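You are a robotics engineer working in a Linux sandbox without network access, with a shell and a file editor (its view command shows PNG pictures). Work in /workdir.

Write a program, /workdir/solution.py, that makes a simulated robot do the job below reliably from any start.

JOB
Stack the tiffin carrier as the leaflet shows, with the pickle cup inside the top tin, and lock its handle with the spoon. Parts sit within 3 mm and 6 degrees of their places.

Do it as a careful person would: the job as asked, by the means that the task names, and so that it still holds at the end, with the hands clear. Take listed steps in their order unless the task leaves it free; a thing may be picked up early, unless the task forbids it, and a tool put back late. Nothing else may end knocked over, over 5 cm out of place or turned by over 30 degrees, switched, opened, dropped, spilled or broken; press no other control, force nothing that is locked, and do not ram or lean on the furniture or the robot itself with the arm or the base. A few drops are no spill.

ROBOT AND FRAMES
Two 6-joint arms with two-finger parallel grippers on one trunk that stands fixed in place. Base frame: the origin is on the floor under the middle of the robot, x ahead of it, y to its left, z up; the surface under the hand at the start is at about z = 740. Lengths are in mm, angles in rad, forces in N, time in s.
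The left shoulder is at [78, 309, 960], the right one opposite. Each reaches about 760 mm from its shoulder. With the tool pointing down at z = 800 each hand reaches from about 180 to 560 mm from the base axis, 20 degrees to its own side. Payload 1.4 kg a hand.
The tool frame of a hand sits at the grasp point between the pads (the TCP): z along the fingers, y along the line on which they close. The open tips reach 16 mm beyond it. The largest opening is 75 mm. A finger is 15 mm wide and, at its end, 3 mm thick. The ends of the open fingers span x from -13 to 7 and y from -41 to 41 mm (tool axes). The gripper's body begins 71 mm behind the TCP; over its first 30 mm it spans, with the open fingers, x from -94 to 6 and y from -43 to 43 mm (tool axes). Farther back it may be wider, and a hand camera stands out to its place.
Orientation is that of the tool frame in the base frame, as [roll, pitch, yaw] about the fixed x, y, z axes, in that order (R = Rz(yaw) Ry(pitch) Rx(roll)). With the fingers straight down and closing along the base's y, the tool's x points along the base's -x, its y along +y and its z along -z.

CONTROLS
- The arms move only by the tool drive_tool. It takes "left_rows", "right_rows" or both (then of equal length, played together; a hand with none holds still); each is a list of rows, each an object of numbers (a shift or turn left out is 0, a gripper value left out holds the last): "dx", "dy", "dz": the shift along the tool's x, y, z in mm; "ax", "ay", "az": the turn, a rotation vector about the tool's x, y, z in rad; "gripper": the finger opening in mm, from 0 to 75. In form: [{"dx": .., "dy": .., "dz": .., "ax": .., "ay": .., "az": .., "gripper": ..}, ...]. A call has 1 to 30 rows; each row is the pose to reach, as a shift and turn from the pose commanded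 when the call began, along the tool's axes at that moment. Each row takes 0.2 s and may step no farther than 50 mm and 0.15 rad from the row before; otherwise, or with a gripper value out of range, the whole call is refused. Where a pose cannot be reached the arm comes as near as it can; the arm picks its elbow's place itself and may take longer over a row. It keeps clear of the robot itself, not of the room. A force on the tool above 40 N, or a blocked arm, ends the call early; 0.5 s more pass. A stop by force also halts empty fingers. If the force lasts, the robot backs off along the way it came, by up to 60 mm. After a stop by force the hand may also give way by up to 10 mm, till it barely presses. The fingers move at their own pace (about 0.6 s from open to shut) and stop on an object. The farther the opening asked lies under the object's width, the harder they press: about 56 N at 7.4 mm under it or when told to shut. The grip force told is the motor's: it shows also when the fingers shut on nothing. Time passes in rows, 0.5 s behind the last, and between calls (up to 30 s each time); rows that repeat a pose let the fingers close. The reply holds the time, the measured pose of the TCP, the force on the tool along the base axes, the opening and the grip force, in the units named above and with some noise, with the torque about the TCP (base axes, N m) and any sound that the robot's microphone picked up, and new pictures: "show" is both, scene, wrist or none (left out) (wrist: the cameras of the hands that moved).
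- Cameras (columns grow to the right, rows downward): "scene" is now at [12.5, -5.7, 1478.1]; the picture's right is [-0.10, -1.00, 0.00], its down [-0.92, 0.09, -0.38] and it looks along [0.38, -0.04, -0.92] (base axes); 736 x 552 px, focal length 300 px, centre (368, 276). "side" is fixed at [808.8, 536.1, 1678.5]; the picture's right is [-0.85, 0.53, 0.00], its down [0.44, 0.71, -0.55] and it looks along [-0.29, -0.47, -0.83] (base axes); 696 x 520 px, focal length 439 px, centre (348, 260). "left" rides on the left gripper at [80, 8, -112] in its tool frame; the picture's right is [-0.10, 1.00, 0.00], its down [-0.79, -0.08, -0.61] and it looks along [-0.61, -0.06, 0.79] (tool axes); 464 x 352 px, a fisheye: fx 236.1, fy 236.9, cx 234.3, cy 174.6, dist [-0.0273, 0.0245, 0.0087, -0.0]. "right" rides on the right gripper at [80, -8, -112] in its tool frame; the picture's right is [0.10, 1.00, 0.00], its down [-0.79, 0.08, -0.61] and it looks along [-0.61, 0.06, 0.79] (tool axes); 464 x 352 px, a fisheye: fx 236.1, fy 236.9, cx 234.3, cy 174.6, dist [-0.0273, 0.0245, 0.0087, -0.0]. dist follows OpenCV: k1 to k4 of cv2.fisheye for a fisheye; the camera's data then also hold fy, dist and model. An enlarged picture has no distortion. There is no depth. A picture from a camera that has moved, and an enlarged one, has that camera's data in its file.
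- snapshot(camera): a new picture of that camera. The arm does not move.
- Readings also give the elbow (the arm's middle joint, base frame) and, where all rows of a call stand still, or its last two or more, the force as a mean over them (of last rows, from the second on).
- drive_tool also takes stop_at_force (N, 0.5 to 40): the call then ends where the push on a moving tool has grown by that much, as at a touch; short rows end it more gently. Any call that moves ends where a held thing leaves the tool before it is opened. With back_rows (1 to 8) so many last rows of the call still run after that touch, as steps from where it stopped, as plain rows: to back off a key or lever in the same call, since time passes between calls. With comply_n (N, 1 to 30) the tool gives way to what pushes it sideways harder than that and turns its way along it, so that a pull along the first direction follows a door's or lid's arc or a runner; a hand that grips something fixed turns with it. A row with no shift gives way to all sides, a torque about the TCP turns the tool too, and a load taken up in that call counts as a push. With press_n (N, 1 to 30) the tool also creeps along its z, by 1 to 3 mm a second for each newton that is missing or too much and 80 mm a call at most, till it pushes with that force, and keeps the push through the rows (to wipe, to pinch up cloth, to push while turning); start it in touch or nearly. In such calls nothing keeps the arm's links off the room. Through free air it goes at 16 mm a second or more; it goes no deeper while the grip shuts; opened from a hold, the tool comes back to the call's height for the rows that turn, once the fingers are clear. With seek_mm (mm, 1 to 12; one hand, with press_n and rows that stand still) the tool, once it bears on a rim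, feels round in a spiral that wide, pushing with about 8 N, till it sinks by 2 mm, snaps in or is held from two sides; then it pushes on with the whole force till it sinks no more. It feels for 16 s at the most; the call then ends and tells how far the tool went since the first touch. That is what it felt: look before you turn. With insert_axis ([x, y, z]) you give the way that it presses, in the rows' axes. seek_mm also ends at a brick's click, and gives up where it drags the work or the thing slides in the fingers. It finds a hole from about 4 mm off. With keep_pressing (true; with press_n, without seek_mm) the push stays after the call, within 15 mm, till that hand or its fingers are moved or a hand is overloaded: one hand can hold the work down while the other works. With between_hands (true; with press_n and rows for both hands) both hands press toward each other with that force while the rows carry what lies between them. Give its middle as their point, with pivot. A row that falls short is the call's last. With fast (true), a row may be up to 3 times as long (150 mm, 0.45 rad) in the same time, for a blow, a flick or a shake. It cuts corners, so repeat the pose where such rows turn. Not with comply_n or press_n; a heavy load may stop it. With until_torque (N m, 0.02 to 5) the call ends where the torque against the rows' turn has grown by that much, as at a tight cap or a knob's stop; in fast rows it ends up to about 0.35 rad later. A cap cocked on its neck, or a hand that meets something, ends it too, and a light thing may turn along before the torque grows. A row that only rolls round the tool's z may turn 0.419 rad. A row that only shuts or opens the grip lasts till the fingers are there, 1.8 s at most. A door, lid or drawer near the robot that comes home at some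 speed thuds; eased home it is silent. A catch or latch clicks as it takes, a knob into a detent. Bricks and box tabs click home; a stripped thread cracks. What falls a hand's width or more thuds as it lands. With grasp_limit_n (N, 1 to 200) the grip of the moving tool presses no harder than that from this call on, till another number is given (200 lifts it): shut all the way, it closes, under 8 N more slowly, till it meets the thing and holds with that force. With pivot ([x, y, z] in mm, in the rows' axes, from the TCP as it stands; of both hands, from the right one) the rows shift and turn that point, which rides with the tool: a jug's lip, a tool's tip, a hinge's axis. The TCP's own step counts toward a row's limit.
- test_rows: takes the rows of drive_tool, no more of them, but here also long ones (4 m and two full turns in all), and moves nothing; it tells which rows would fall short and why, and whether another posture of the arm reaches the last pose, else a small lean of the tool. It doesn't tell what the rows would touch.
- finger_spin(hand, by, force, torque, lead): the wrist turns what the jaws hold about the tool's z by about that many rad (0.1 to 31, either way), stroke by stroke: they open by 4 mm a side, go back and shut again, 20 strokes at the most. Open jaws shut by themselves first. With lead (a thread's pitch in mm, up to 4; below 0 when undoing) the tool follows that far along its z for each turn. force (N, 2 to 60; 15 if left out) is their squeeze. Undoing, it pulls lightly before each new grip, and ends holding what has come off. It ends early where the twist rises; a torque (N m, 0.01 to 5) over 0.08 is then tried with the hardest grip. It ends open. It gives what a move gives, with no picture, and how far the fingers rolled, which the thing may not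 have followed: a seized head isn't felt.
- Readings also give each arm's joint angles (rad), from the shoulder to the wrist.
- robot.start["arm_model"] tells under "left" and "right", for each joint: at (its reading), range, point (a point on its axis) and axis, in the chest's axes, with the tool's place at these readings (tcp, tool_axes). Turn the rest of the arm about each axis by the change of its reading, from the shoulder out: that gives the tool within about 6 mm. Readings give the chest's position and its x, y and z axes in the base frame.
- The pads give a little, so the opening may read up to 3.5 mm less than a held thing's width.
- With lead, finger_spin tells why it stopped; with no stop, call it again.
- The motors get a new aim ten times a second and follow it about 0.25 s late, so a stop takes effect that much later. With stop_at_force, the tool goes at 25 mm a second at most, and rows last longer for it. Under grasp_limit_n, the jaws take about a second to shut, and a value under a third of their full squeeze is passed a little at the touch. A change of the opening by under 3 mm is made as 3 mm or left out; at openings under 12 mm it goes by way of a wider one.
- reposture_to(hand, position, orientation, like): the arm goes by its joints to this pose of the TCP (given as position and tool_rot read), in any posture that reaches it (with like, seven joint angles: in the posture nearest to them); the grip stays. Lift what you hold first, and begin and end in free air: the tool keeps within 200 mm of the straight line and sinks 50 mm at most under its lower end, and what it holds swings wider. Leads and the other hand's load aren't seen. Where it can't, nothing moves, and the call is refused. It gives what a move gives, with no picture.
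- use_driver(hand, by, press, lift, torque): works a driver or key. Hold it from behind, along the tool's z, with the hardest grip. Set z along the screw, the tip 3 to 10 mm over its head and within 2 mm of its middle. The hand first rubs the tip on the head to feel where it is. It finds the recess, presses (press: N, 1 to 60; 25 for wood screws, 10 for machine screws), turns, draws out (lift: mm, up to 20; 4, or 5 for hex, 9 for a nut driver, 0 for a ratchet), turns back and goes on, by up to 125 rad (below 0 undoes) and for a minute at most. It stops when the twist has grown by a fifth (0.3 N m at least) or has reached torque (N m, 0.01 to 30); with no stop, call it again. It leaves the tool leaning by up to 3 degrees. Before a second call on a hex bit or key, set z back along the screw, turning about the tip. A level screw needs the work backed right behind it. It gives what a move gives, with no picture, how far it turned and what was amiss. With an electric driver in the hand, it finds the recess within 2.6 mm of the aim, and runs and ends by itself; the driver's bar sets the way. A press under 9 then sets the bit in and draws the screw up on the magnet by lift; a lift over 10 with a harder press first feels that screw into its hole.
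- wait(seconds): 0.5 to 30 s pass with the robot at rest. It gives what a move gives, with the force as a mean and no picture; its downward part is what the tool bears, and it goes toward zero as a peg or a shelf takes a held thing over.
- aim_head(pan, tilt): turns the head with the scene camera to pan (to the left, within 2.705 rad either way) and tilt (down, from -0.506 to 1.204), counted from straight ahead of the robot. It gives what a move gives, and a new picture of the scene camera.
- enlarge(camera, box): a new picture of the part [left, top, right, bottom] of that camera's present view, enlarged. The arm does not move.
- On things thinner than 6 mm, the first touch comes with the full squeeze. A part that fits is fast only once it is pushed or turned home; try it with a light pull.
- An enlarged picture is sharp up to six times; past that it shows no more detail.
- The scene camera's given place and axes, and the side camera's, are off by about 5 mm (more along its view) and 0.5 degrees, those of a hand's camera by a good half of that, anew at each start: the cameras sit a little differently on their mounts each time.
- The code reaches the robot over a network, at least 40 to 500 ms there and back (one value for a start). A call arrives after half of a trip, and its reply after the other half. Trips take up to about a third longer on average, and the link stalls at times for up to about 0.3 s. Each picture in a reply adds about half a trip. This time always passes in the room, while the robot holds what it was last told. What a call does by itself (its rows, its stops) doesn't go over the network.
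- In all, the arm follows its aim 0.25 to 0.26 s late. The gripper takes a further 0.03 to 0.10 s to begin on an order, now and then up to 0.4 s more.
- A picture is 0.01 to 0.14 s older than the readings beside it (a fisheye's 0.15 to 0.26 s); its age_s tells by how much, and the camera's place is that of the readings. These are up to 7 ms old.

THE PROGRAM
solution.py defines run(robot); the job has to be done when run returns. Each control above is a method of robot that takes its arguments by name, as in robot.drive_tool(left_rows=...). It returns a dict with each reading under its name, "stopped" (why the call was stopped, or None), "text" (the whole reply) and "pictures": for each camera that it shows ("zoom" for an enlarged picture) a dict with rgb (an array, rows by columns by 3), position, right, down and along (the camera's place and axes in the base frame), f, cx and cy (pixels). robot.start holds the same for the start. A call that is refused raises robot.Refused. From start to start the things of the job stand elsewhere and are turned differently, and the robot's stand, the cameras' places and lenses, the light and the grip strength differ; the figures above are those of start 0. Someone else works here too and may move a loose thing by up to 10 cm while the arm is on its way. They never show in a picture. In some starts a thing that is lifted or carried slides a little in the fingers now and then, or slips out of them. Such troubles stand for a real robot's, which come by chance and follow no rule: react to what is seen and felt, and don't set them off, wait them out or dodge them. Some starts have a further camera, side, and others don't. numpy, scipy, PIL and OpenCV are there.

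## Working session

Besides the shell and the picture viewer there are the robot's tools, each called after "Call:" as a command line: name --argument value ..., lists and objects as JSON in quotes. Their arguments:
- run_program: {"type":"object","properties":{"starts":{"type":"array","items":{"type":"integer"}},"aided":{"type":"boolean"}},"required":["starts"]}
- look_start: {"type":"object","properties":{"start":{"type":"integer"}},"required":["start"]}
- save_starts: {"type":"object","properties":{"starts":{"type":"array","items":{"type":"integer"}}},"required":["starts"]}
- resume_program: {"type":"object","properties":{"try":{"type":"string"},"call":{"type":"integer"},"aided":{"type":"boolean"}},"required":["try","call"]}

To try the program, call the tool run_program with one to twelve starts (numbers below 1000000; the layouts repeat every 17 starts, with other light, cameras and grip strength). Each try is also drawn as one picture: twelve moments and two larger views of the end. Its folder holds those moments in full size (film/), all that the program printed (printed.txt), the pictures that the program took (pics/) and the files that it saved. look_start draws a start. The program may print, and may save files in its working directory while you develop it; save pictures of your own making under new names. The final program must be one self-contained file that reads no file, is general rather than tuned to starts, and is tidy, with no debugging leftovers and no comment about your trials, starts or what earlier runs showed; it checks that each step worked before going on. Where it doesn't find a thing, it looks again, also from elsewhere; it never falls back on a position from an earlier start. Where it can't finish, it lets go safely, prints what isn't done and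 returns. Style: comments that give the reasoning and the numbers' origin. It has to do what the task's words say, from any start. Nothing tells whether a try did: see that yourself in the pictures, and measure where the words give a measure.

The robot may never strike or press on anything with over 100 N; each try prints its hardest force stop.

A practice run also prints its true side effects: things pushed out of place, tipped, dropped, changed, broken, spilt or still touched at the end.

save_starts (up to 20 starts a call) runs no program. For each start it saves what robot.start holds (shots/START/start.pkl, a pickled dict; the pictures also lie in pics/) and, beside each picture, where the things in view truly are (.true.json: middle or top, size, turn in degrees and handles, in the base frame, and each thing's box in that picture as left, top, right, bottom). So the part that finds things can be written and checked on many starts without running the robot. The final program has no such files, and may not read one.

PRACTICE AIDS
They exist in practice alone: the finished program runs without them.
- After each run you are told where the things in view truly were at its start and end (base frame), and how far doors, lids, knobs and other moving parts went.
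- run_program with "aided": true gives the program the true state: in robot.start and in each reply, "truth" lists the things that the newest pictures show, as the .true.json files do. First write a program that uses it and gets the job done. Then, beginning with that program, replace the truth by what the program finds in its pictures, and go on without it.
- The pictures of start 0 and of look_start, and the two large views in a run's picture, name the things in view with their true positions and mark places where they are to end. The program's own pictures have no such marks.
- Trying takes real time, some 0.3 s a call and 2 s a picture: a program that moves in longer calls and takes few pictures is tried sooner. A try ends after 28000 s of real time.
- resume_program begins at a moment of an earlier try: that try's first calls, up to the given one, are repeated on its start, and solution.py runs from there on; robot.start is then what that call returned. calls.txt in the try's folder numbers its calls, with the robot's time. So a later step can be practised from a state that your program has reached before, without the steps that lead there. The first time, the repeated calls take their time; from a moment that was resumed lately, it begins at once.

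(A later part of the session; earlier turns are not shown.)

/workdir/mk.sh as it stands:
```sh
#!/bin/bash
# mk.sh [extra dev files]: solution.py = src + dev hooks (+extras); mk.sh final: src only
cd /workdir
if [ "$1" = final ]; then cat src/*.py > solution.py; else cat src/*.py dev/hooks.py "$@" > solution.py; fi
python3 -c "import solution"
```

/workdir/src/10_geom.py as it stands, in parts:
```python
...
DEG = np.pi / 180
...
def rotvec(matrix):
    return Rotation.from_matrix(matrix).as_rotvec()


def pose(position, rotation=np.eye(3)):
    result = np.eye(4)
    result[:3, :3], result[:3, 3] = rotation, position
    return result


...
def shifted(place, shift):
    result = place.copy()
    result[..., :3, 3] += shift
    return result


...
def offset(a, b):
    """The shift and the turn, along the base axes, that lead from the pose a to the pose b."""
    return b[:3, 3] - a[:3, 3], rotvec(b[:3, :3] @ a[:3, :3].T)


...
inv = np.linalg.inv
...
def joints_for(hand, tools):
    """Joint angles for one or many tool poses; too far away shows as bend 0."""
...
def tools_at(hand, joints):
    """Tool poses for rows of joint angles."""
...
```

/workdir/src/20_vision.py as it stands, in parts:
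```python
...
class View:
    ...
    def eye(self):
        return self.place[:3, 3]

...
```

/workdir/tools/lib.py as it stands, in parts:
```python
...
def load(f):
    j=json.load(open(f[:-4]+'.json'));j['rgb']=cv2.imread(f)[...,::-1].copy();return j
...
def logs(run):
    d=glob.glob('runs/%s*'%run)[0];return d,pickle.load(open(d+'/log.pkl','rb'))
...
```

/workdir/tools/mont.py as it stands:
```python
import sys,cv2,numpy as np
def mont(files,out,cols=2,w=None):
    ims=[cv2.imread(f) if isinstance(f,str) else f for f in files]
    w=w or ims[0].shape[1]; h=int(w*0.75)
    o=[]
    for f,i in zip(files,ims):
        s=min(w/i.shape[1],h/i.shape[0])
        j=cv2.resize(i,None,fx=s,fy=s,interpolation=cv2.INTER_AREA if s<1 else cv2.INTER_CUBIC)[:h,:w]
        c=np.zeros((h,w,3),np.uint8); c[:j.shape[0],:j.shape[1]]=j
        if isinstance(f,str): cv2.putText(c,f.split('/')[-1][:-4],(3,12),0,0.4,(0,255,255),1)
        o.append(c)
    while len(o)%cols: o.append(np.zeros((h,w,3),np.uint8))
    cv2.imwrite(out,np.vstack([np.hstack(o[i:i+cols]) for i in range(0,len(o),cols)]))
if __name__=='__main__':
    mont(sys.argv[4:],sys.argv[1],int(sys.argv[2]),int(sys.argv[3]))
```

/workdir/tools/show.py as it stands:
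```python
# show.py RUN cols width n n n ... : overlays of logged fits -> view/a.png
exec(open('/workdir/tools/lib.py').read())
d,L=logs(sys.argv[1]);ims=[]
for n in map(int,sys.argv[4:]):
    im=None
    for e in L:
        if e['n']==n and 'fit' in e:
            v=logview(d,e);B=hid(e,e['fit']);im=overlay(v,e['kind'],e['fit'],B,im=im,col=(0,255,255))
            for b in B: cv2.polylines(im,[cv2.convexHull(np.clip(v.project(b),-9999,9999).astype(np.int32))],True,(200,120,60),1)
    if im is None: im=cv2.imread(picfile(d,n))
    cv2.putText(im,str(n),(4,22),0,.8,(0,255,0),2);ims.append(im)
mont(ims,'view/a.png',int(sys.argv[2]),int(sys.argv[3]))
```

```bash
cd /workdir && cut -c1-150 runs/015_start12/printed.txt | sed -n 91,125p | grep -v "examine     frame  sh 0.[012]"; python3 tools/show.py 015_start12 3 500 129 143 157 112 113 114
```

```text
   grip 159 36 -> 36.3 shift [ 4.8  4.8 -3.9] skew [ 2.1 -0.5  0. ] sag [  1.4  11.3   4.9  14.2 -11.5   3. ] F [-2.   0.2  5.8]
  163 examine     frame  sh 0.74/0.57 at [353.   -1.4 739.9] tilt 0.0 yaw 82 d [ 0.3 -0.2 -0. ] r [ 0.  -0.   0.4] F [2 2 2]
  164 examine     handle sh 0.37/0.21 at [ 180.7 -440.2  740. ] tilt 0.0 yaw 90 d [0.7 1.8 0. ] r [-0. -0.  0.] F [2 2 2]
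  165 examine     lid    sh 1.00/1.00 at [353.6  -2.4 781. ] tilt 2.2 yaw 82 d [ 0.5 -1.   7. ] r [-0.7 -2.  -0. ] F [2 2 2]
SEATED? 165 False 1 lid [ 0.5 -1.   7. ] [-0.7 -2.   0. ]
TAKE 165 t=261 lid left [353.6  -2.4 781. ] -> [353.   -1.4 773.9] lean 20 cost 8.0 None
  167 sight_part  lid    sh 0.95/0.83 at [350.   -9.  784.3] tilt 3.3 yaw 82 d [-3.6 -6.6  3.4] r [-1.8  0.  -0.1] F [-2  2  0]
  172 sight_part  lid    sh 0.94/0.78 at [352.3  -4.  781.6] tilt 2.2 yaw 82 d [-1.3 -1.6  0.6] r [-0.2  0.1 -0. ] F [ 2 -2  0]
  175 sight_part  lid    sh 0.95/0.79 at [353.2  -2.7 781.2] tilt 2.1 yaw 82 d [-0.4 -0.3  0.2] r [0.1 0.  0. ] F [ 2 -1  0]
  178 sight_part  lid    sh 0.92/0.69 at [353.3  -2.3 781.2] tilt 2.2 yaw 82 d [-0.3  0.1  0.2] r [-0.1  0.  -0. ] F [1 0 0]
   grip 179 0 -> 18.3 shift [ 5.4  6.  -4.2] skew [ 2.1 -0.2  0.1] sag [-0.6 -3.1 -2.9  1.7  1.3 -0.5] F [-0.6  1.3 -0.4]
  181 sight_load  lid    sh 0.95/0.66 at [351.7  -0.  807.6] tilt 1.6 yaw 82 d [-0.4  0.1  0.7] r [-0.2 -0.1 -0. ] F [ 2 -1 -4]
     in hand off [ 0.1  0.  -0.7] [ 0.1 -0.1 -0.1]
  183 sight_load  lid    sh 0.95/0.66 at [349.9  -0.4 943.6] tilt 0.4 yaw 82 d [ 0.  0. -0.] r [-0. -0. -0.] F [-4  4 -2]
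     in hand off [ 0.1  0.  -0.7] [ 0.1 -0.1 -0.1]
  184 watch       lid    sh 0.83/0.26 at [346.6  -0.3 941.5] tilt 2.6 yaw 82 d [-3.4  0.1 -2.1] r [ 0.6 -2.5 -0. ] F [-4  4 -2]
  189 watch       lid    sh 0.80/0.26 at [351.7  -0.4 923.2] tilt 0.2 yaw 82 d [-0.7  0.5  1.6] r [-0.  -0.3 -0. ] F [ 0 -1 -2]
  192 watch       lid    sh 0.69/0.26 at [354.2  -1.7 921.8] tilt 5.5 yaw 82 d [ 1.4 -0.1 -0.8] r [-3.7  4.1  0. ] F [ 0  0 -2]
  195 watch       lid    sh 0.72/0.25 at [353.9  -2.3 920.9] tilt 1.8 yaw 82 d [ 0.3 -0.8 -1.7] r [-1.5  1.  -0. ] F [ 0  0 -1]
  198 watch       lid    sh 0.70/0.24 at [355.8  -2.1 918.3] tilt 2.0 yaw 82 d [ 2.  -0.5 -5.2] r [-1.6  1.1 -0. ] F [-1  3 -2]
Trying again: the lid isn't seen in the hand
   grip 202 36 -> 36.3 shift [ 1.1  3.1 -3.5] skew [-2.1  1.4  0.1] sag [-1.  -3.7 -3.7 -1.   3.2 -1. ] F [-0.4  0.4  2.3]
  206 examine     frame  sh 0.74/0.52 at [354.8   2.4 739.9] tilt 0.0 yaw 82 d [ 1.8  3.8 -0. ] r [ 0.  -0.  -0.4] F [ 1 -1  0]
  207 examine     lid    sh 1.00/1.00 at [ 287.9 -147.8  739.9] tilt 0.0 yaw -0 d [-3.1  0.2 -0.1] r [ 0.  0. -0.] F [ 1 -1  0]
  208 examine     lid    sh 1.00/1.00 at [ 534.5 -194.7  740. ] tilt 0.0 yaw 0 d [-2.5  1.3  0. ] r [ 0. -0.  0.] F [ 1 -1  0]
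  209 examine     tin    sh 0.97/0.97 at [625.6  38.3 740.1] tilt 0.0 yaw 17 d [-1.4  0.3  0.1] r [ 0.  -0.  17.3] F [ 1 -1  0]
  210 examine     tin    sh 0.91/0.91 at [461.3 605.6 740. ] tilt 0.0 yaw 40 d [-0.7  0.6  0. ] r [-0.  -0.  39.9] F [ 1 -1  0]
  211 examine     handle sh 0.37/0.21 at [ 180.7 -440.2  740. ] tilt 0.0 yaw 90 d [0.7 1.8 0. ] r [-0. -0.  0.] F [ 1 -1  0]
  212 examine     handle sh 0.92/0.92 at [286.  169.4 740. ] tilt 0.0 yaw 93 d [ 1.  -0.6  0. ] r [-0.   0.  -2.2] F [ 1 -1  0]
  213 examine     cup    sh 0.98/0.98 at [267.5 372.7 740. ] tilt 0.0 yaw -0 d [ 0.5 -1.3  0. ] r [ 0. -0. -0.] F [ 1 -1  0]
  214 examine     spoon  sh 0.76/0.76 at [207.  192.6 760. ] tilt 0.0 yaw -98 d [-0.   1.6  0. ] r [ 0.  -0.  -0.8] F [ 1 -1  0]
  215 examine     lid    sh 0.99/0.99 at [357.7   2.2 778.4] tilt 3.4 yaw 82 d [ 2.8 -0.2  4.5] r [ 1.6 -3.  -0. ] F [ 1 -1  0]
SEATED? 215 False 1 lid [ 2.8 -0.2  4.5] [ 1.6 -3.  -0. ]
TAKE 215 t=342 lid left [357.7   2.2 778.4] -> [354.8   2.4 773.9] lean 20 cost 8.8 None
  217 sight_part  lid    sh 0.95/0.85 at [354.1  -4.  782.7] tilt 2.9 yaw 82 d [-3.6 -6.3  4.2] r [-2.   0.1 -0.1] F [-3  2  0]
```

View /workdir/view/a.png

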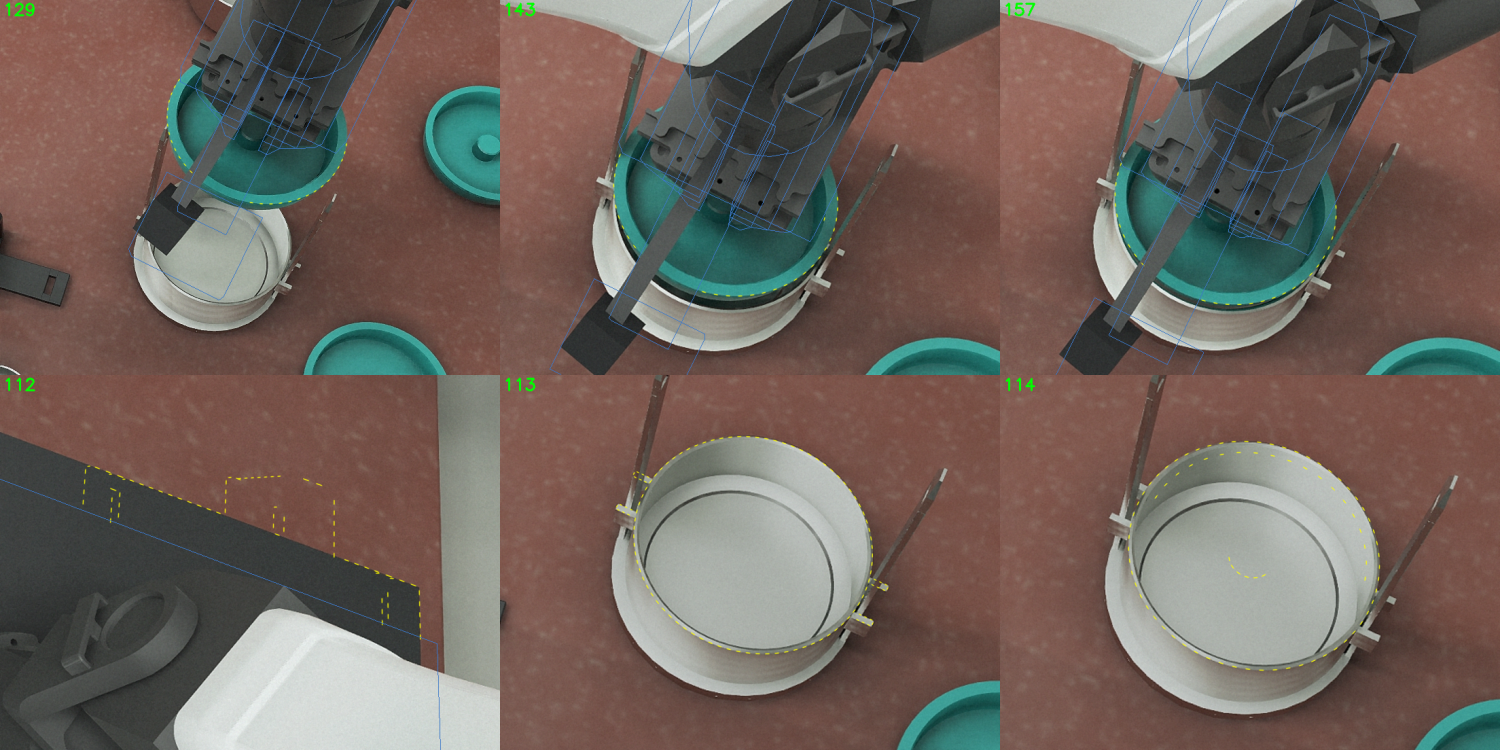

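```bash
cd /workdir && cat > tools/truth.py <<'E'
# truth.py RUN name [n0 n1]: true places over a run
exec(open('/workdir/tools/lib.py').read())
d,L=logs(sys.argv[1]);last=None
n0,n1=(map(int,sys.argv[3:5]) if len(sys.argv)>3 else (0,9999))
for e in L:
    if e.get('truth') and n0<=e['n']<=n1:
        T=e['truth'];T=T.get('things',T) if isinstance(T,dict) else T
        s=[{k:v for k,v in t.items() if k not in('box','name')} for t in T if sys.argv[2] in t['name']]
        if s and s!=last: print(e['n'],e['who'],e['kind'],e['fit'][:3,3],s);last=s
E
python3 - <<'E'
exec(open('/workdir/tools/lib.py').read())
d,L=logs('015_start12')
for e in L:
    if e['n'] in (113,165) and 'fit' in e: print(e['truth'])
E
cat shots/12/pics/000_scene.true.json | python3 -c "import json,sys; d=json.load(sys.stdin); print({k:(v if k!='things' else '') for k,v in d.items()}); [print(t) for t in d['things']]"
```

```text
[{'name': 'tiffin frame', 'centre': [348.0, -4.0, 829.0], 'size': [120.0, 120.0, 177.0], 'yaw': -97.0, 'tilt': 0, 'foot_top_z': [740.0, 917.0]}, {'name': 'tiffin tin', 'centre': [348.0, -5.0, 769.0], 'size': [128.0, 110.0, 48.0], 'yaw': 83.0, 'tilt': 0, 'foot_top_z': [745.0, 793.0]}, {'name': 'tin lid', 'centre': [276.0, 513.0, 750.0], 'size': [110.0, 110.0, 20.0], 'yaw': -131.0, 'tilt': 0, 'foot_top_z': [740.0, 760.0]}, {'name': 'tiffin tin', 'centre': [621.0, 35.0, 764.0], 'size': [128.0, 110.0, 48.0], 'yaw': -163.0, 'tilt': 0, 'foot_top_z': [740.0, 788.0]}, {'name': 'tin lid', 'centre': [283.0, -151.0, 750.0], 'size': [110.0, 110.0, 20.0], 'yaw': -150.0, 'tilt': 0, 'foot_top_z': [740.0, 760.0]}, {'name': 'tiffin tin', 'centre': [457.0, 602.0, 764.0], 'size': [128.0, 110.0, 48.0], 'yaw': -140.0, 'tilt': 0, 'foot_top_z': [740.0, 788.0]}, {'name': 'tin lid', 'centre': [529.0, -197.0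, 750.0], 'size': [110.0, 110.0, 20.0], 'yaw': -171.0, 'tilt': 0, 'foot_top_z': [740.0, 760.0]}, {'name': 'pickle cup', 'centre': [263.0, 370.0, 752.0], 'size': [46.0, 45.0, 23.0], 'yaw': -13.0, 'tilt': 0, 'foot_top_z': [740.0, 763.0]}, {'name': 'carrying handle', 'centre': [281.0, 167.0, 763.0], 'size': [142.0, 64.0, 46.0], 'yaw': -87.0, 'tilt': 0, 'foot_top_z': [740.0, 786.0]}, {'name': 'locking spoon', 'centre': [202.0, 190.0, 761.0], 'size': [200.0, 28.0, 8.0], 'yaw': -98.0, 'tilt': 15, 'foot_top_z': [754.0, 768.0]}, {'name': 'spoon rest', 'centre': [203.0, 195.0, 752.0], 'size': [100.0, 40.0, 24.0], 'yaw': -98.0, 'tilt': 0, 'foot_top_z': [740.0, 764.0]}]
[{'name': 'tiffin frame', 'centre': [348.0, -4.0, 829.0], 'size': [120.0, 120.0, 177.0], 'yaw': -97.0, 'tilt': 0, 'foot_top_z': [740.0, 917.0]}, {'name': 'tiffin tin', 'centre': [347.0, -5.0, 769.0], 'size': [128.0, 110.0, 48.0], 'yaw': 83.0, 'tilt': 0, 'foot_top_z': [745.0, 793.0]}, {'name': 'tin lid', 'centre': [348.0, -5.0, 792.0], 'size': [110.0, 110.0, 20.0], 'yaw': 111.0, 'tilt': 2, 'foot_top_z': [779.0, 805.0]}, {'name': 'tiffin tin', 'centre': [621.0, 35.0, 764.0], 'size': [128.0, 110.0, 48.0], 'yaw': -163.0, 'tilt': 0, 'foot_top_z': [740.0, 788.0]}, {'name': 'tin lid', 'centre': [283.0, -151.0, 750.0], 'size': [110.0, 110.0, 20.0], 'yaw': -150.0, 'tilt': 0, 'foot_top_z': [740.0, 760.0]}, {'name': 'tiffin tin', 'centre': [457.0, 602.0, 764.0], 'size': [128.0, 110.0, 48.0], 'yaw': -140.0, 'tilt': 0, 'foot_top_z': [740.0, 788.0]}, {'name': 'tin lid', 'centre': [529.0, -197.0, 750.0], 'size': [110.0, 110.0, 20.0], 'yaw': -171.0, 'tilt': 0, 'foot_top_z': [740.0, 760.0]}, {'name': 'pickle cup', 'centre': [263.0, 370.0, 752.0], 'size': [46.0, 45.0, 23.0], 'yaw': -13.0, 'tilt': 0, 'foot_top_z': [740.0, 763.0]}, {'name':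 'carrying handle', 'centre': [281.0, 167.0, 763.0], 'size': [142.0, 64.0, 46.0], 'yaw': -87.0, 'tilt': 0, 'foot_top_z': [740.0, 786.0]}, {'name': 'locking spoon', 'centre': [202.0, 190.0, 761.0], 'size': [200.0, 28.0, 8.0], 'yaw': -98.0, 'tilt': 15, 'foot_top_z': [754.0, 768.0]}, {'name': 'spoon rest', 'centre': [203.0, 195.0, 752.0], 'size': [100.0, 40.0, 24.0], 'yaw': -98.0, 'tilt': 0, 'foot_top_z': [740.0, 764.0]}]
{'time_s': 0.0, 'things': ''}
{'name': 'tiffin frame', 'centre': [429.0, 139.0, 829.0], 'size': [120.0, 120.0, 177.0], 'yaw': -138.0, 'tilt': 0, 'foot_top_z': [740.0, 917.0], 'box': [361, 210, 403, 278]}
{'name': 'tiffin tin', 'centre': [440.0, 395.0, 764.0], 'size': [128.0, 110.0, 48.0], 'yaw': -100.0, 'tilt': 0, 'foot_top_z': [740.0, 788.0], 'box': [280, 207, 321, 245]}
{'name': 'tin lid', 'centre': [276.0, 513.0, 750.0], 'size': [110.0, 110.0, 20.0], 'yaw': -131.0, 'tilt': 0, 'foot_top_z': [740.0, 760.0], 'box': [217, 243, 258, 279]}
{'name': 'tiffin tin', 'centre': [621.0, 35.0, 764.0], 'size': [128.0, 110.0, 48.0], 'yaw': -163.0, 'tilt': 0, 'foot_top_z': [740.0, 788.0], 'box': [417, 206, 440, 224]}
{'name': 'tin lid', 'centre': [283.0, -151.0, 750.0], 'size': [110.0, 110.0, 20.0], 'yaw': -150.0, 'tilt': 0, 'foot_top_z': [740.0, 760.0], 'box': [452, 318, 498, 363]}
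{'name': 'tiffin tin', 'centre': [457.0, 602.0, 764.0], 'size': [128.0, 110.0, 48.0], 'yaw': -140.0, 'tilt': 0, 'foot_top_z': [740.0, 788.0], 'box': [221, 184, 263, 221]}
{'name': 'tin lid', 'centre': [529.0, -197.0, 750.0], 'size': [110.0, 110.0, 20.0], 'yaw': -171.0, 'tilt': 0, 'foot_top_z': [740.0, 760.0], 'box': [489, 246, 530, 283]}
{'name': 'pickle cup', 'centre': [263.0, 370.0, 752.0], 'size': [46.0, 45.0, 23.0], 'yaw': -13.0, 'tilt': 0, 'foot_top_z': [740.0, 763.0], 'box': [271, 272, 290, 290]}
{'name': 'carrying handle', 'centre': [281.0, 167.0, 763.0], 'size': [142.0, 64.0, 46.0], 'yaw': -87.0, 'tilt': 0, 'foot_top_z': [740.0, 786.0], 'box': [327, 284, 381, 314]}
{'name': 'locking spoon', 'centre': [202.0, 190.0, 761.0], 'size': [200.0, 28.0, 8.0], 'yaw': -98.0, 'tilt': 15, 'foot_top_z': [754.0, 768.0], 'box': [300, 305, 368, 343]}
{'name': 'spoon rest', 'centre': [203.0, 195.0, 752.0], 'size': [100.0, 40.0, 24.0], 'yaw': -98.0, 'tilt': 0, 'foot_top_z': [740.0, 764.0], 'box': [311, 307, 353, 335]}
```

```bash
cd /workdir && sed -n 150,160p runs/015_start12/calls.txt | cut -c1-200; ls exp; cat > exp/e20.py <<'E'
def _run(robot):
    r = robot.start
    R = Rotation.from_euler("xyz", r["left_tool_rot"]).as_matrix()
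    def rep(r, tag):
        T = [t for t in r.get('truth', []) if abs(t['centre'][0] - 348) < 20 and abs(t['centre'][1]) < 25]
        print(tag, np.array(r['left_position']), np.array(r['left_wrist_force']), [(t['name'][-5:], t['centre'], t['tilt'], t['foot_top_z']) for t in T if 'lid' in t['name']], r['stopped'])
    d = R.T @ (-Z)
    for i in range(14):
        r = robot.drive_tool(left_rows=[dict(dx=d[0] * s, dy=d[1] * s, dz=d[2] * s) for s in (1, 2, 2, 2)], show='scene')
        rep(r, i)
        if r['stopped'] or r['left_wrist_force'][2] > 30: break
    print(r['text'])
E
./mk.sh exp/e20.py
```

```text
150 234.8 s drive_tool
151 237.4 s drive_tool
152 240.0 s drive_tool
153 240.2 s enlarge
154 242.9 s drive_tool
155 245.5 s drive_tool
156 248.1 s drive_tool
157 248.3 s enlarge
158 250.7 s drive_tool
159 252.4 s drive_tool
160 256.1 s drive_tool
base.py
e1.py
e10.py
e2.py
e3.py
e4.py
e5.py
e6.py
e7.py
e8.py
e9.py
```

Call:
resume_program --try "015_start12" --call 156 --aided true

```text
start 12: the program ran to its end; ended at 272 s after 14 calls; force stops 0; side effects: tiffin lid0 is still touched; picture: runs/016_start12/film.png
truly, at the start (base frame, mm): tiffin frame middle [429.0, 139.0, 829.0], turned -138.0 degrees; tiffin tin middle [440.0, 395.0, 764.0], turned -100.0 degrees; tin lid middle [276.0, 513.0, 750.0], turned -131.0 degrees; tiffin tin middle [621.0, 35.0, 764.0], turned -163.0 degrees; tin lid middle [283.0, -151.0, 750.0], turned -150.0 degrees; tiffin tin middle [457.0, 602.0, 764.0], turned -140.0 degrees; tin lid middle [529.0, -197.0, 750.0], turned -171.0 degrees; pickle cup middle [263.0, 370.0, 752.0], turned -13.0 degrees; carrying handle middle [281.0, 167.0, 763.0], turned -87.0 degrees; locking spoon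 middle [202.0, 190.0, 761.0], turned -98.0 degrees; spoon rest middle [203.0, 195.0, 752.0], turned -98.0 degrees
truly, at the end (base frame, mm): tiffin frame middle [348.0, -4.0, 829.0], turned -97.0 degrees; tiffin tin middle [348.0, -6.0, 769.0], turned 83.0 degrees; tin lid middle [349.0, -6.0, 789.0], turned 111.0 degrees; tiffin tin middle [621.0, 35.0, 764.0], turned -163.0 degrees; tin lid middle [283.0, -151.0, 750.0], turned -150.0 degrees; tiffin tin middle [457.0, 602.0, 764.0], turned -140.0 degrees; tin lid middle [529.0, -197.0, 750.0], turned -171.0 degrees; pickle cup middle [263.0, 370.0, 752.0], turned -13.0 degrees; carrying handle middle [281.0, 167.0, 763.0], turned -87.0 degrees; locking spoon middle [202.0, 190.0, 761.0], turned -98.0 degrees; spoon rest middle [203.0, 195.0, 752.0], turned -98.0 degrees
0 [342.4  -6.7 807.4] [-0.8  0.1  4. ] [('n lid', [349.0, -5.0, 793.0], 1, [782.0, 804.0])] None
1 [342.6  -6.5 807.3] [-1.6  0.6  3.6] [('n lid', [349.0, -5.0, 793.0], 1, [782.0, 804.0])] None
2 [342.5  -6.6 807.2] [-0.7  1.4  4.2] [('n lid', [349.0, -5.0, 793.0], 1, [782.0, 804.0])] None
3 [342.5  -6.6 807.1] [-1.2  1.6  5.2] [('n lid', [349.0, -5.0, 793.0], 1, [782.0, 804.0])] None
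4 [342.5  -6.7 807.1] [0.2 1.2 5.8] [('n lid', [349.0, -5.0, 793.0], 1, [782.0, 804.0])] None
5 [342.7  -6.5 807. ] [-0.6  1.1  6.7] [('n lid', [349.0, -5.0, 793.0], 1, [782.0, 804.0])] None
6 [342.8  -6.5 806.8] [-1.6  0.1  8.4] [('n lid', [349.0, -5.0, 793.0], 1, [782.0, 804.0])] None
7 [342.5  -6.9 806.5] [-0.8  0.1 10.1] [('n lid', [349.0, -5.0, 793.0], 1, [782.0, 804.0])] None
8 [342.5  -7.  806. ] [-1.2  0.7 11.2] [('n lid', [349.0, -5.0, 793.0], 1, [782.0, 804.0])] None
9 [342.7  -7.  805.6] [-1.8  1.6 11. ] [('n lid', [349.0, -5.0, 792.0], 1, [781.0, 804.0])] None
10 [342.7  -7.1 805.3] [-2.   2.1 12. ] [('n lid', [349.0, -5.0, 792.0], 1, [781.0, 803.0])] None
11 [342.5  -7.4 804.1] [-2.7  2.6 11.8] [('n lid', [349.0, -6.0, 791.0], 1, [780.0, 802.0])] None
12 [342.6  -7.4 803.6] [-2.5  2.1 13.6] [('n lid', [349.0, -6.0, 791.0], 1, [779.0, 802.0])] None
13 [342.6  -7.7 801.7] [-3.2  2.5 13.2] [('n lid', [349.0, -6.0, 789.0], 1, [777.0, 800.0])] None
time: 271.7
left_position: [342.6, -7.7, 801.7]
left_tool_rot: [-3.089, 0.358, 3.012]
left_wrist_force: [-3.2, 2.5, 13.2]
left_mean force: [-1.97, 1.57, 13.37]
left_ft_torque: [0.14, -0.02, 0.03]
left_opening: 18.3
left_grasp_force: 51.9
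left_joint angles: [0.838, 0.583, 0.0, 1.805, 0.447, 1.759, 0.67]
left_elbow: [169.9, 177.0, 1179.9]
right_position: [237.0, -393.7, 990.5]
right_tool_rot: [-3.141, 0.0, 2.653]
right_wrist_force: [0.7, 0.1, 0.0]
right_mean force: [-0.14, -0.21, 0.14]
right_ft_torque: [-0.04, -0.01, 0.0]
right_opening: 75.0
right_grasp_force: 0.1
right_joint angles: [-0.487, -0.105, 0.0, 1.885, 1.363, 1.571, 0.002]
right_elbow: [52.9, -296.0, 1223.0]
left joints allow a turn about the tool's z of: [2.793, -1.396]
chest position: [-0.2, -0.1, 960.0]
chest axes: [[1.0, 0.0, 0.0002], [0.0, 1.0, 0.0], [-0.0002, 0.0, 1.0]]
head pan, tilt: [0.36, 1.103]
END calls 14 t=272 cpu 1
```

```bash
cd /workdir && cat > exp/e20.py <<'E'
def _run(robot):
    r = robot.start
    R = Rotation.from_euler("xyz", r["left_tool_rot"]).as_matrix()
    def rep(r, tag):
        T = [t for t in r.get('truth', []) if abs(t['centre'][0] - 348) < 20 and abs(t['centre'][1]) < 25]
        print(tag, r['time'], np.array(r['left_position']), np.array(r['left_tool_rot']) / DEG, np.array(r['left_wrist_force']), [(t['name'][-5:], t['centre'], t['tilt'], t['foot_top_z']) for t in T if 'lid' in t['name']], r['stopped'], r['text'].split('\n')[0][:300] if not r['text'].startswith('time') else '')
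    d = R.T @ (-Z)
    for f in (20, 30, 30):
        r = robot.drive_tool(left_rows=[dict(dx=0)] * 12, press_n=f, insert_axis=d.tolist(), show='scene')
        rep(r, f)
    print(r['text'])
    r = robot.drive_tool(left_rows=[dict(dx=0)] * 5, show='scene'); rep(r, 'rest')
    r = robot.drive_tool(left_rows=[dict(gripper=36)] * 5, show='scene'); rep(r, 'open')
E
./mk.sh exp/e20.py
```

```text
(no output)
```

Call:
resume_program --try "015_start12" --call 156 --aided true

```text
start 12: the program ran to its end; ended at 261 s after 5 calls; force stops 1, the hardest at 57 N; side effects: tiffin lid0 is still touched; picture: runs/017_start12/film.png
truly, at the start (base frame, mm): tiffin frame middle [429.0, 139.0, 829.0], turned -138.0 degrees; tiffin tin middle [440.0, 395.0, 764.0], turned -100.0 degrees; tin lid middle [276.0, 513.0, 750.0], turned -131.0 degrees; tiffin tin middle [621.0, 35.0, 764.0], turned -163.0 degrees; tin lid middle [283.0, -151.0, 750.0], turned -150.0 degrees; tiffin tin middle [457.0, 602.0, 764.0], turned -140.0 degrees; tin lid middle [529.0, -197.0, 750.0], turned -171.0 degrees; pickle cup middle [263.0, 370.0, 752.0], turned -13.0 degrees; carrying handle middle [281.0, 167.0, 763.0], turned -87.0 degrees; locking spoon middle [202.0, 190.0, 761.0], turned -98.0 degrees; spoon rest middle [203.0, 195.0, 752.0], turned -98.0 degrees
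truly, at the end (base frame, mm): tiffin frame middle [349.0, -5.0, 829.0], turned -97.0 degrees; tiffin tin middle [349.0, -7.0, 769.0], turned 83.0 degrees; tin lid middle [349.0, -8.0, 785.0], turned 111.0 degrees; tiffin tin middle [621.0, 35.0, 764.0], turned -163.0 degrees; tin lid middle [283.0, -151.0, 750.0], turned -150.0 degrees; tiffin tin middle [457.0, 602.0, 764.0], turned -140.0 degrees; tin lid middle [529.0, -197.0, 750.0], turned -171.0 degrees; pickle cup middle [263.0, 370.0, 752.0], turned -13.0 degrees; carrying handle middle [281.0, 167.0, 763.0], turned -87.0 degrees; locking spoon middle [202.0, 190.0, 761.0], turned -98.0 degrees; spoon rest middle [203.0, 195.0, 752.0], turned -98.0 degrees
20 251.2 [342.6  -7.9 798.2] [-177.    20.6  172.5] [-3.8  3.  18.8] [('n lid', [349.0, -6.0, 786.0], 1, [775.0, 797.0])] None 
30 254.5 [342.4  -8.  795.3] [-177.    20.7  172.5] [-6.5  5.6 30.1] [('n lid', [349.0, -7.0, 785.0], 0, [775.0, 795.0])] None 
30 257.8 [342.4  -7.8 792.7] [-177.2   20.5  172.4] [-5.4  4.9 30.6] [('n lid', [350.0, -7.0, 785.0], 0, [775.0, 795.0])] None 
time: 257.8
left_position: [342.4, -7.8, 792.7]
left_tool_rot: [-3.093, 0.358, 3.009]
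left_wrist_force: [-5.4, 4.9, 30.6]
left_mean force: [-6.56, 5.41, 30.24]
left_ft_torque: [0.29, 0.06, 0.13]
left_opening: 18.3
left_grasp_force: 51.9
left_joint angles: [0.84, 0.602, 0.0, 1.813, 0.419, 1.763, 0.668]
left_elbow: [172.9, 174.0, 1178.0]
right_position: [237.0, -393.7, 990.5]
right_tool_rot: [-3.14, 0.0, 2.653]
right_wrist_force: [0.2, 0.4, 0.4]
right_mean force: [0.2, -0.07, 0.02]
right_ft_torque: [0.02, 0.03, 0.01]
right_opening: 75.0
right_grasp_force: 0.2
right_joint angles: [-0.487, -0.105, 0.0, 1.885, 1.363, 1.573, 0.002]
right_elbow: [52.9, -296.0, 1223.0]
left joints allow a turn about the tool's z of: [2.793, -1.396]
chest position: [-0.4, 0.0, 960.0]
chest axes: [[1.0, 0.0, 0.0005], [0.0, 1.0, -0.0001], [-0.0005, 0.0001, 1.0]]
head pan, tilt: [0.36, 1.103]
rest 259.7 [342.6  -8.  792.8] [-177.2   20.6  172.3] [-6.5  5.2 30.7] [('n lid', [350.0, -7.0, 785.0], 0, [775.0, 795.0])] None 
   !! 5 stopped in row 1 (left hand): the force on the tool passed its limit at 57 N (the readings are from after the stop); the commanded pose is now the measured one [] time: 260.9 left_position: [342.7, -13.4, 797.6] left_tool_rot: [-3.077, 0.367, 3.006] left_wrist_force: [-3.0, 1.3, 2.4] left_mean force: [-6.45, 5.01, 29.41] left_ft_torque: [0.04, 0.0, -0.02] left_
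open 260.9 [342.7 -13.4 797.6] [-176.3   21.   172.2] [-3.   1.3  2.4] [('n lid', [350.0, -7.0, 785.0], 0, [775.0, 795.0])] stopped in row 1 (left hand): the force on the tool passed its limit at 57 N (the readings are from after the stop); the commanded pose is now the measured one 
END calls 5 t=261 cpu 0
```

```bash
cd /workdir
ls view | head -80; ls runs/008_start13/pics runs/009_start2/pics | head -80 | tr '\n' ' '
```

```text
a.png
b.png
runs/008_start13/pics: 000_left.json 000_left.png 000_right.json 000_right.png 000_scene.json 000_scene.png 000_side.json 000_side.png 004_left.json 004_left.png 005_zoom.json 005_zoom.png 006_left.json 006_left.png 007_zoom.json 007_zoom.png 009_left.json 009_left.png 010_zoom.json 010_zoom.png 011_left.json 011_left.png 012_zoom.json 012_zoom.png 015_left.json 015_left.png 016_zoom.json 016_zoom.png 018_left.json 018_left.png 019_zoom.json 019_zoom.png 021_left.json 021_left.png 022_zoom.json 022_zoom.png 023_side.json 023_side.png 026_side.json 026_side.png 029_right.json 029_right.png 033_right.json 033_right.png 033_scene.json 033_scene.png 034_left.json 034_left.png 035_zoom.json 035_zoom.png 041_side.json 041_side.png 043_side.json 043_side.png 047_right.json 047_right.png 050_right.json 050_right.png 050_scene.json 050_scene.png 051_left.json 051_left.png 052_zoom.json 052_zoom.png  runs/009_start2/pics: 000_left.json 000_left.png 000_right.json 000_right.png 000_scene.json 000_scene.png 000_side.json 000_side.png 080_scene.json 080_scene.png 081_side.json 081_side.png 082_zoom.json 
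```

View /workdir/start0/pics/000_scene.png

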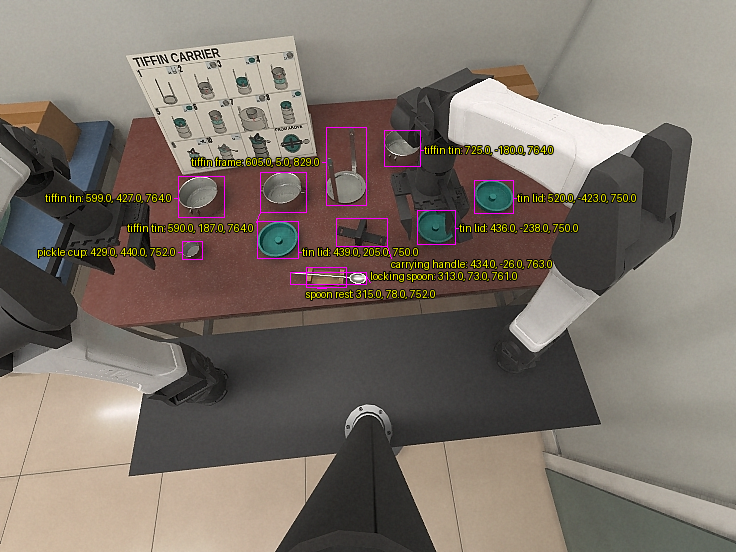

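```bash
cd /workdir && ls runs/002_start0/pics/*zoom.png | tr '\n' ' '; python3 tools/mont.py view/a.png 6 250 $(ls runs/002_start0/pics/*zoom.png | head -18)
```

```text
runs/002_start0/pics/001_zoom.png runs/002_start0/pics/002_zoom.png runs/002_start0/pics/003_zoom.png runs/002_start0/pics/004_zoom.png runs/002_start0/pics/005_zoom.png runs/002_start0/pics/006_zoom.png runs/002_start0/pics/007_zoom.png runs/002_start0/pics/008_zoom.png runs/002_start0/pics/009_zoom.png runs/002_start0/pics/010_zoom.png runs/002_start0/pics/011_zoom.png runs/002_start0/pics/012_zoom.png runs/002_start0/pics/013_zoom.png runs/002_start0/pics/014_zoom.png 
```

View /workdir/view/a.png

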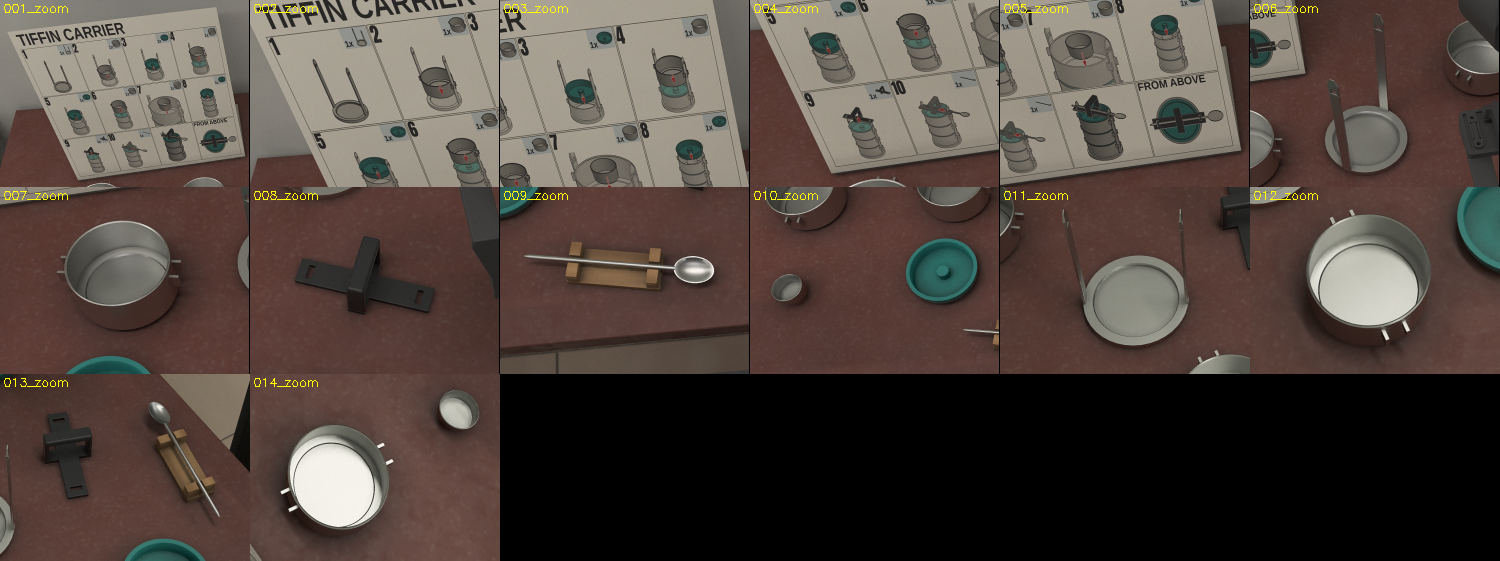

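```bash
cd /workdir && python3 - <<'E'
exec(open('/workdir/tools/lib.py').read())
a=cv2.imread('runs/002_start0/pics/005_zoom.png')[200:520,0:736]
b=cv2.imread('runs/002_start0/pics/009_zoom.png')[100:360,40:700]
ims=[a,b]+[cv2.imread('runs/008_start13/pics/%03d_zoom.png'%n) for n in (10,22)]
mont(ims,'view/a.png',2,700)
E
```

```text
(no output)
```

View /workdir/view/a.png

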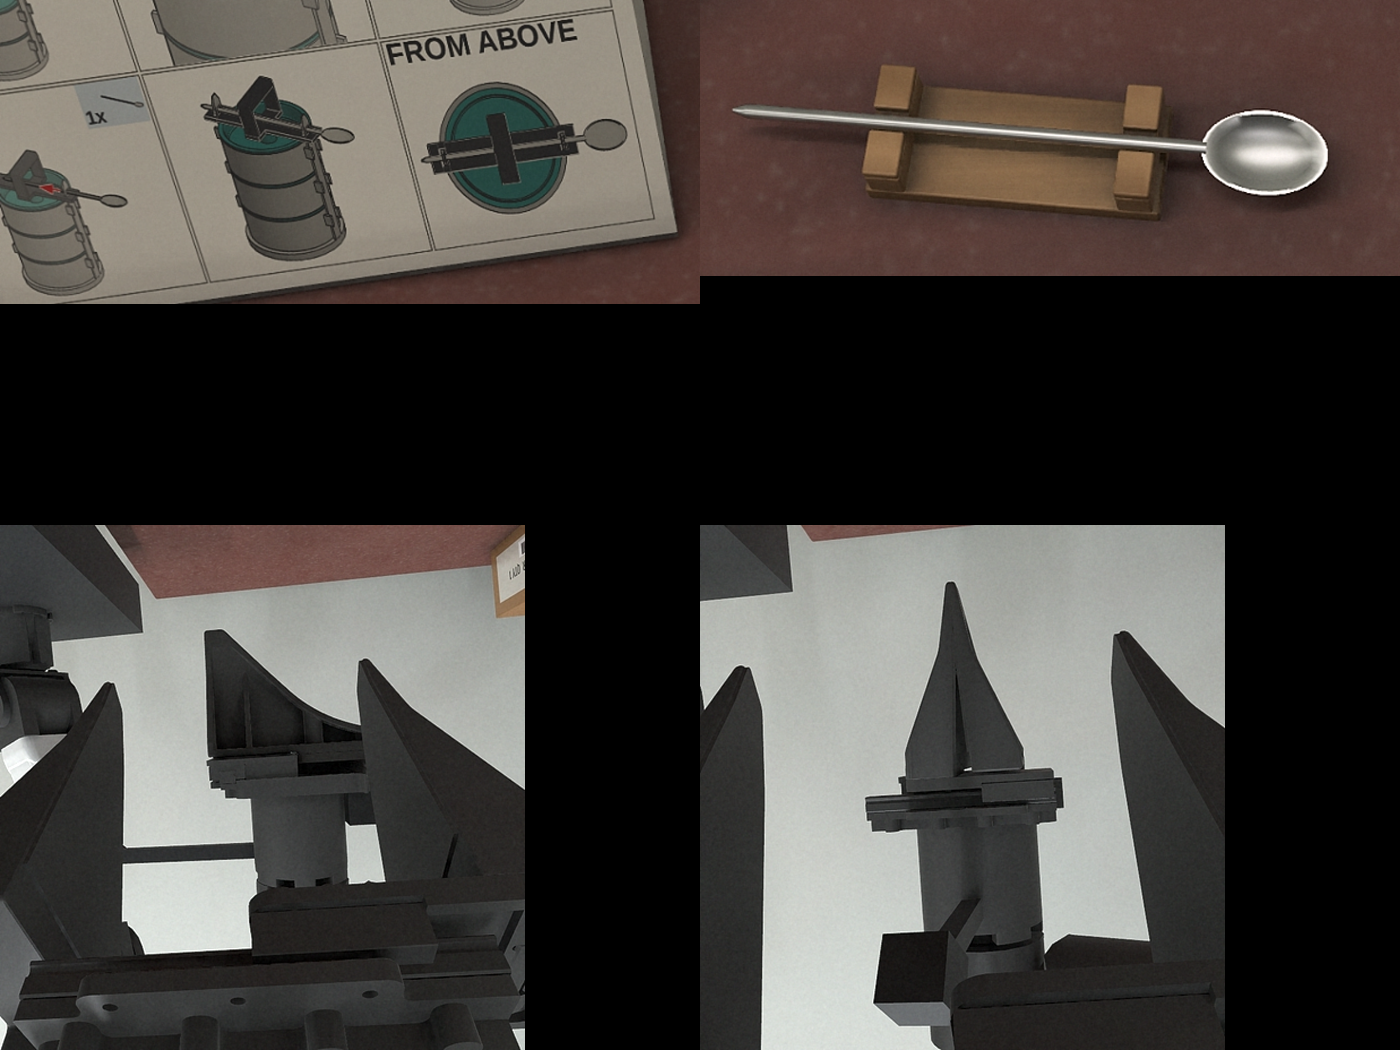

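```bash
cd /workdir && cat > exp/e21.py <<'E'
def _run(robot):
    r = robot.start
    rd = lambda r: pose(r["left_position"], Rotation.from_euler("xyz", r["left_tool_rot"]).as_matrix())
    aim = rd(r); base = shifted(aim, -Z * 40); D = []
    q0 = joints_for('left', base)
    goals = [base] + [tools_at('left', q0 + s * np.eye(6)[j] * (0.02 if j < 3 else 0.04))[0] for j in range(6) for s in (-1, 1)] + [shifted(base, Z * 20)]
    for g in goals:
        st = inv(aim) @ g; v = np.r_[st[:3, 3], rotvec(st[:3, :3])]
        r = robot.drive_tool(left_rows=[dict(zip(("dx", "dy", "dz", "ax", "ay", "az"), (v * s).tolist())) for s in (.25, .5, .75, 1, 1, 1, 1)])
        aim = g
        if r['stopped']: break
        D.append((aim, rd(r), r['left_mean force'], r['left_ft_torque']))
    pickle.dump(D, open('k.pkl', 'wb'))
E
./mk.sh exp/e21.py
```

```text
(no output)
```

Call:
resume_program --try "015_start12" --call 156 --aided true

```text
start 12: the program ran to its end; ended at 279 s after 14 calls; force stops 0; side effects: tiffin lid0 is still touched; picture: runs/018_start12/film.png
truly, at the start (base frame, mm): tiffin frame middle [429.0, 139.0, 829.0], turned -138.0 degrees; tiffin tin middle [440.0, 395.0, 764.0], turned -100.0 degrees; tin lid middle [276.0, 513.0, 750.0], turned -131.0 degrees; tiffin tin middle [621.0, 35.0, 764.0], turned -163.0 degrees; tin lid middle [283.0, -151.0, 750.0], turned -150.0 degrees; tiffin tin middle [457.0, 602.0, 764.0], turned -140.0 degrees; tin lid middle [529.0, -197.0, 750.0], turned -171.0 degrees; pickle cup middle [263.0, 370.0, 752.0], turned -13.0 degrees; carrying handle middle [281.0, 167.0, 763.0], turned -87.0 degrees; locking spoon middle [202.0, 190.0, 761.0], turned -98.0 degrees; spoon rest middle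 [203.0, 195.0, 752.0], turned -98.0 degrees
truly, at the end (base frame, mm): tiffin frame middle [350.0, -6.0, 829.0], turned -97.0 degrees; tiffin tin middle [350.0, -7.0, 769.0], turned 83.0 degrees; tin lid middle [351.0, -8.0, 785.0], turned 111.0 degrees; tiffin tin middle [621.0, 35.0, 764.0], turned -163.0 degrees; tin lid middle [283.0, -151.0, 750.0], turned -150.0 degrees; tiffin tin middle [457.0, 602.0, 764.0], turned -140.0 degrees; tin lid middle [529.0, -197.0, 750.0], turned -171.0 degrees; pickle cup middle [263.0, 370.0, 752.0], turned -13.0 degrees; carrying handle middle [281.0, 167.0, 763.0], turned -87.0 degrees; locking spoon middle [202.0, 190.0, 761.0], turned -98.0 degrees; spoon rest middle [203.0, 195.0, 752.0], turned -98.0 degrees
END calls 14 t=279 cpu 0
```

```bash
cd /workdir && python3 - <<'E'
exec(open('/workdir/tools/lib.py').read())
np.set_printoptions(precision=2)
D=pickle.load(open(glob.glob('runs/018*/k.pkl')[0],'rb'))
E=[];T=[]
for aim,rd,F,M in D:
    q=joints_for('left',rd);P=tools_at('left',q+1e-4*np.eye(6));P0=tools_at('left',q)[0]
    J=np.array([np.concatenate(offset(P0,p)) for p in P])/1e-4
    T.append(J[:,:3]@F/1000+J[:,3:]@M);E.append(joints_for('left',aim)-q)
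E=np.array(E);T=np.array(T)
for j in range(6):
    p=np.polyfit(E[:,j],-T[:,j],1);print(j,p,np.std(np.polyval(p,E[:,j])+T[:,j]),np.ptp(E[:,j]))
E
```

```text
0 [69.36  0.06] 0.13263440547350117 0.02759733568670364
1 [83.4   0.36] 0.481426924031331 0.06167783540123006
2 [116.13  -0.51] 0.511920691087034 0.029402923542736437
3 [8.76 0.02] 0.43677827860232443 0.0952428140402164
4 [ 6.65 -0.12] 0.11207610564100724 0.06573756692804208
5 [7.05 0.15] 0.07097256856789282 0.07261334908639461
```

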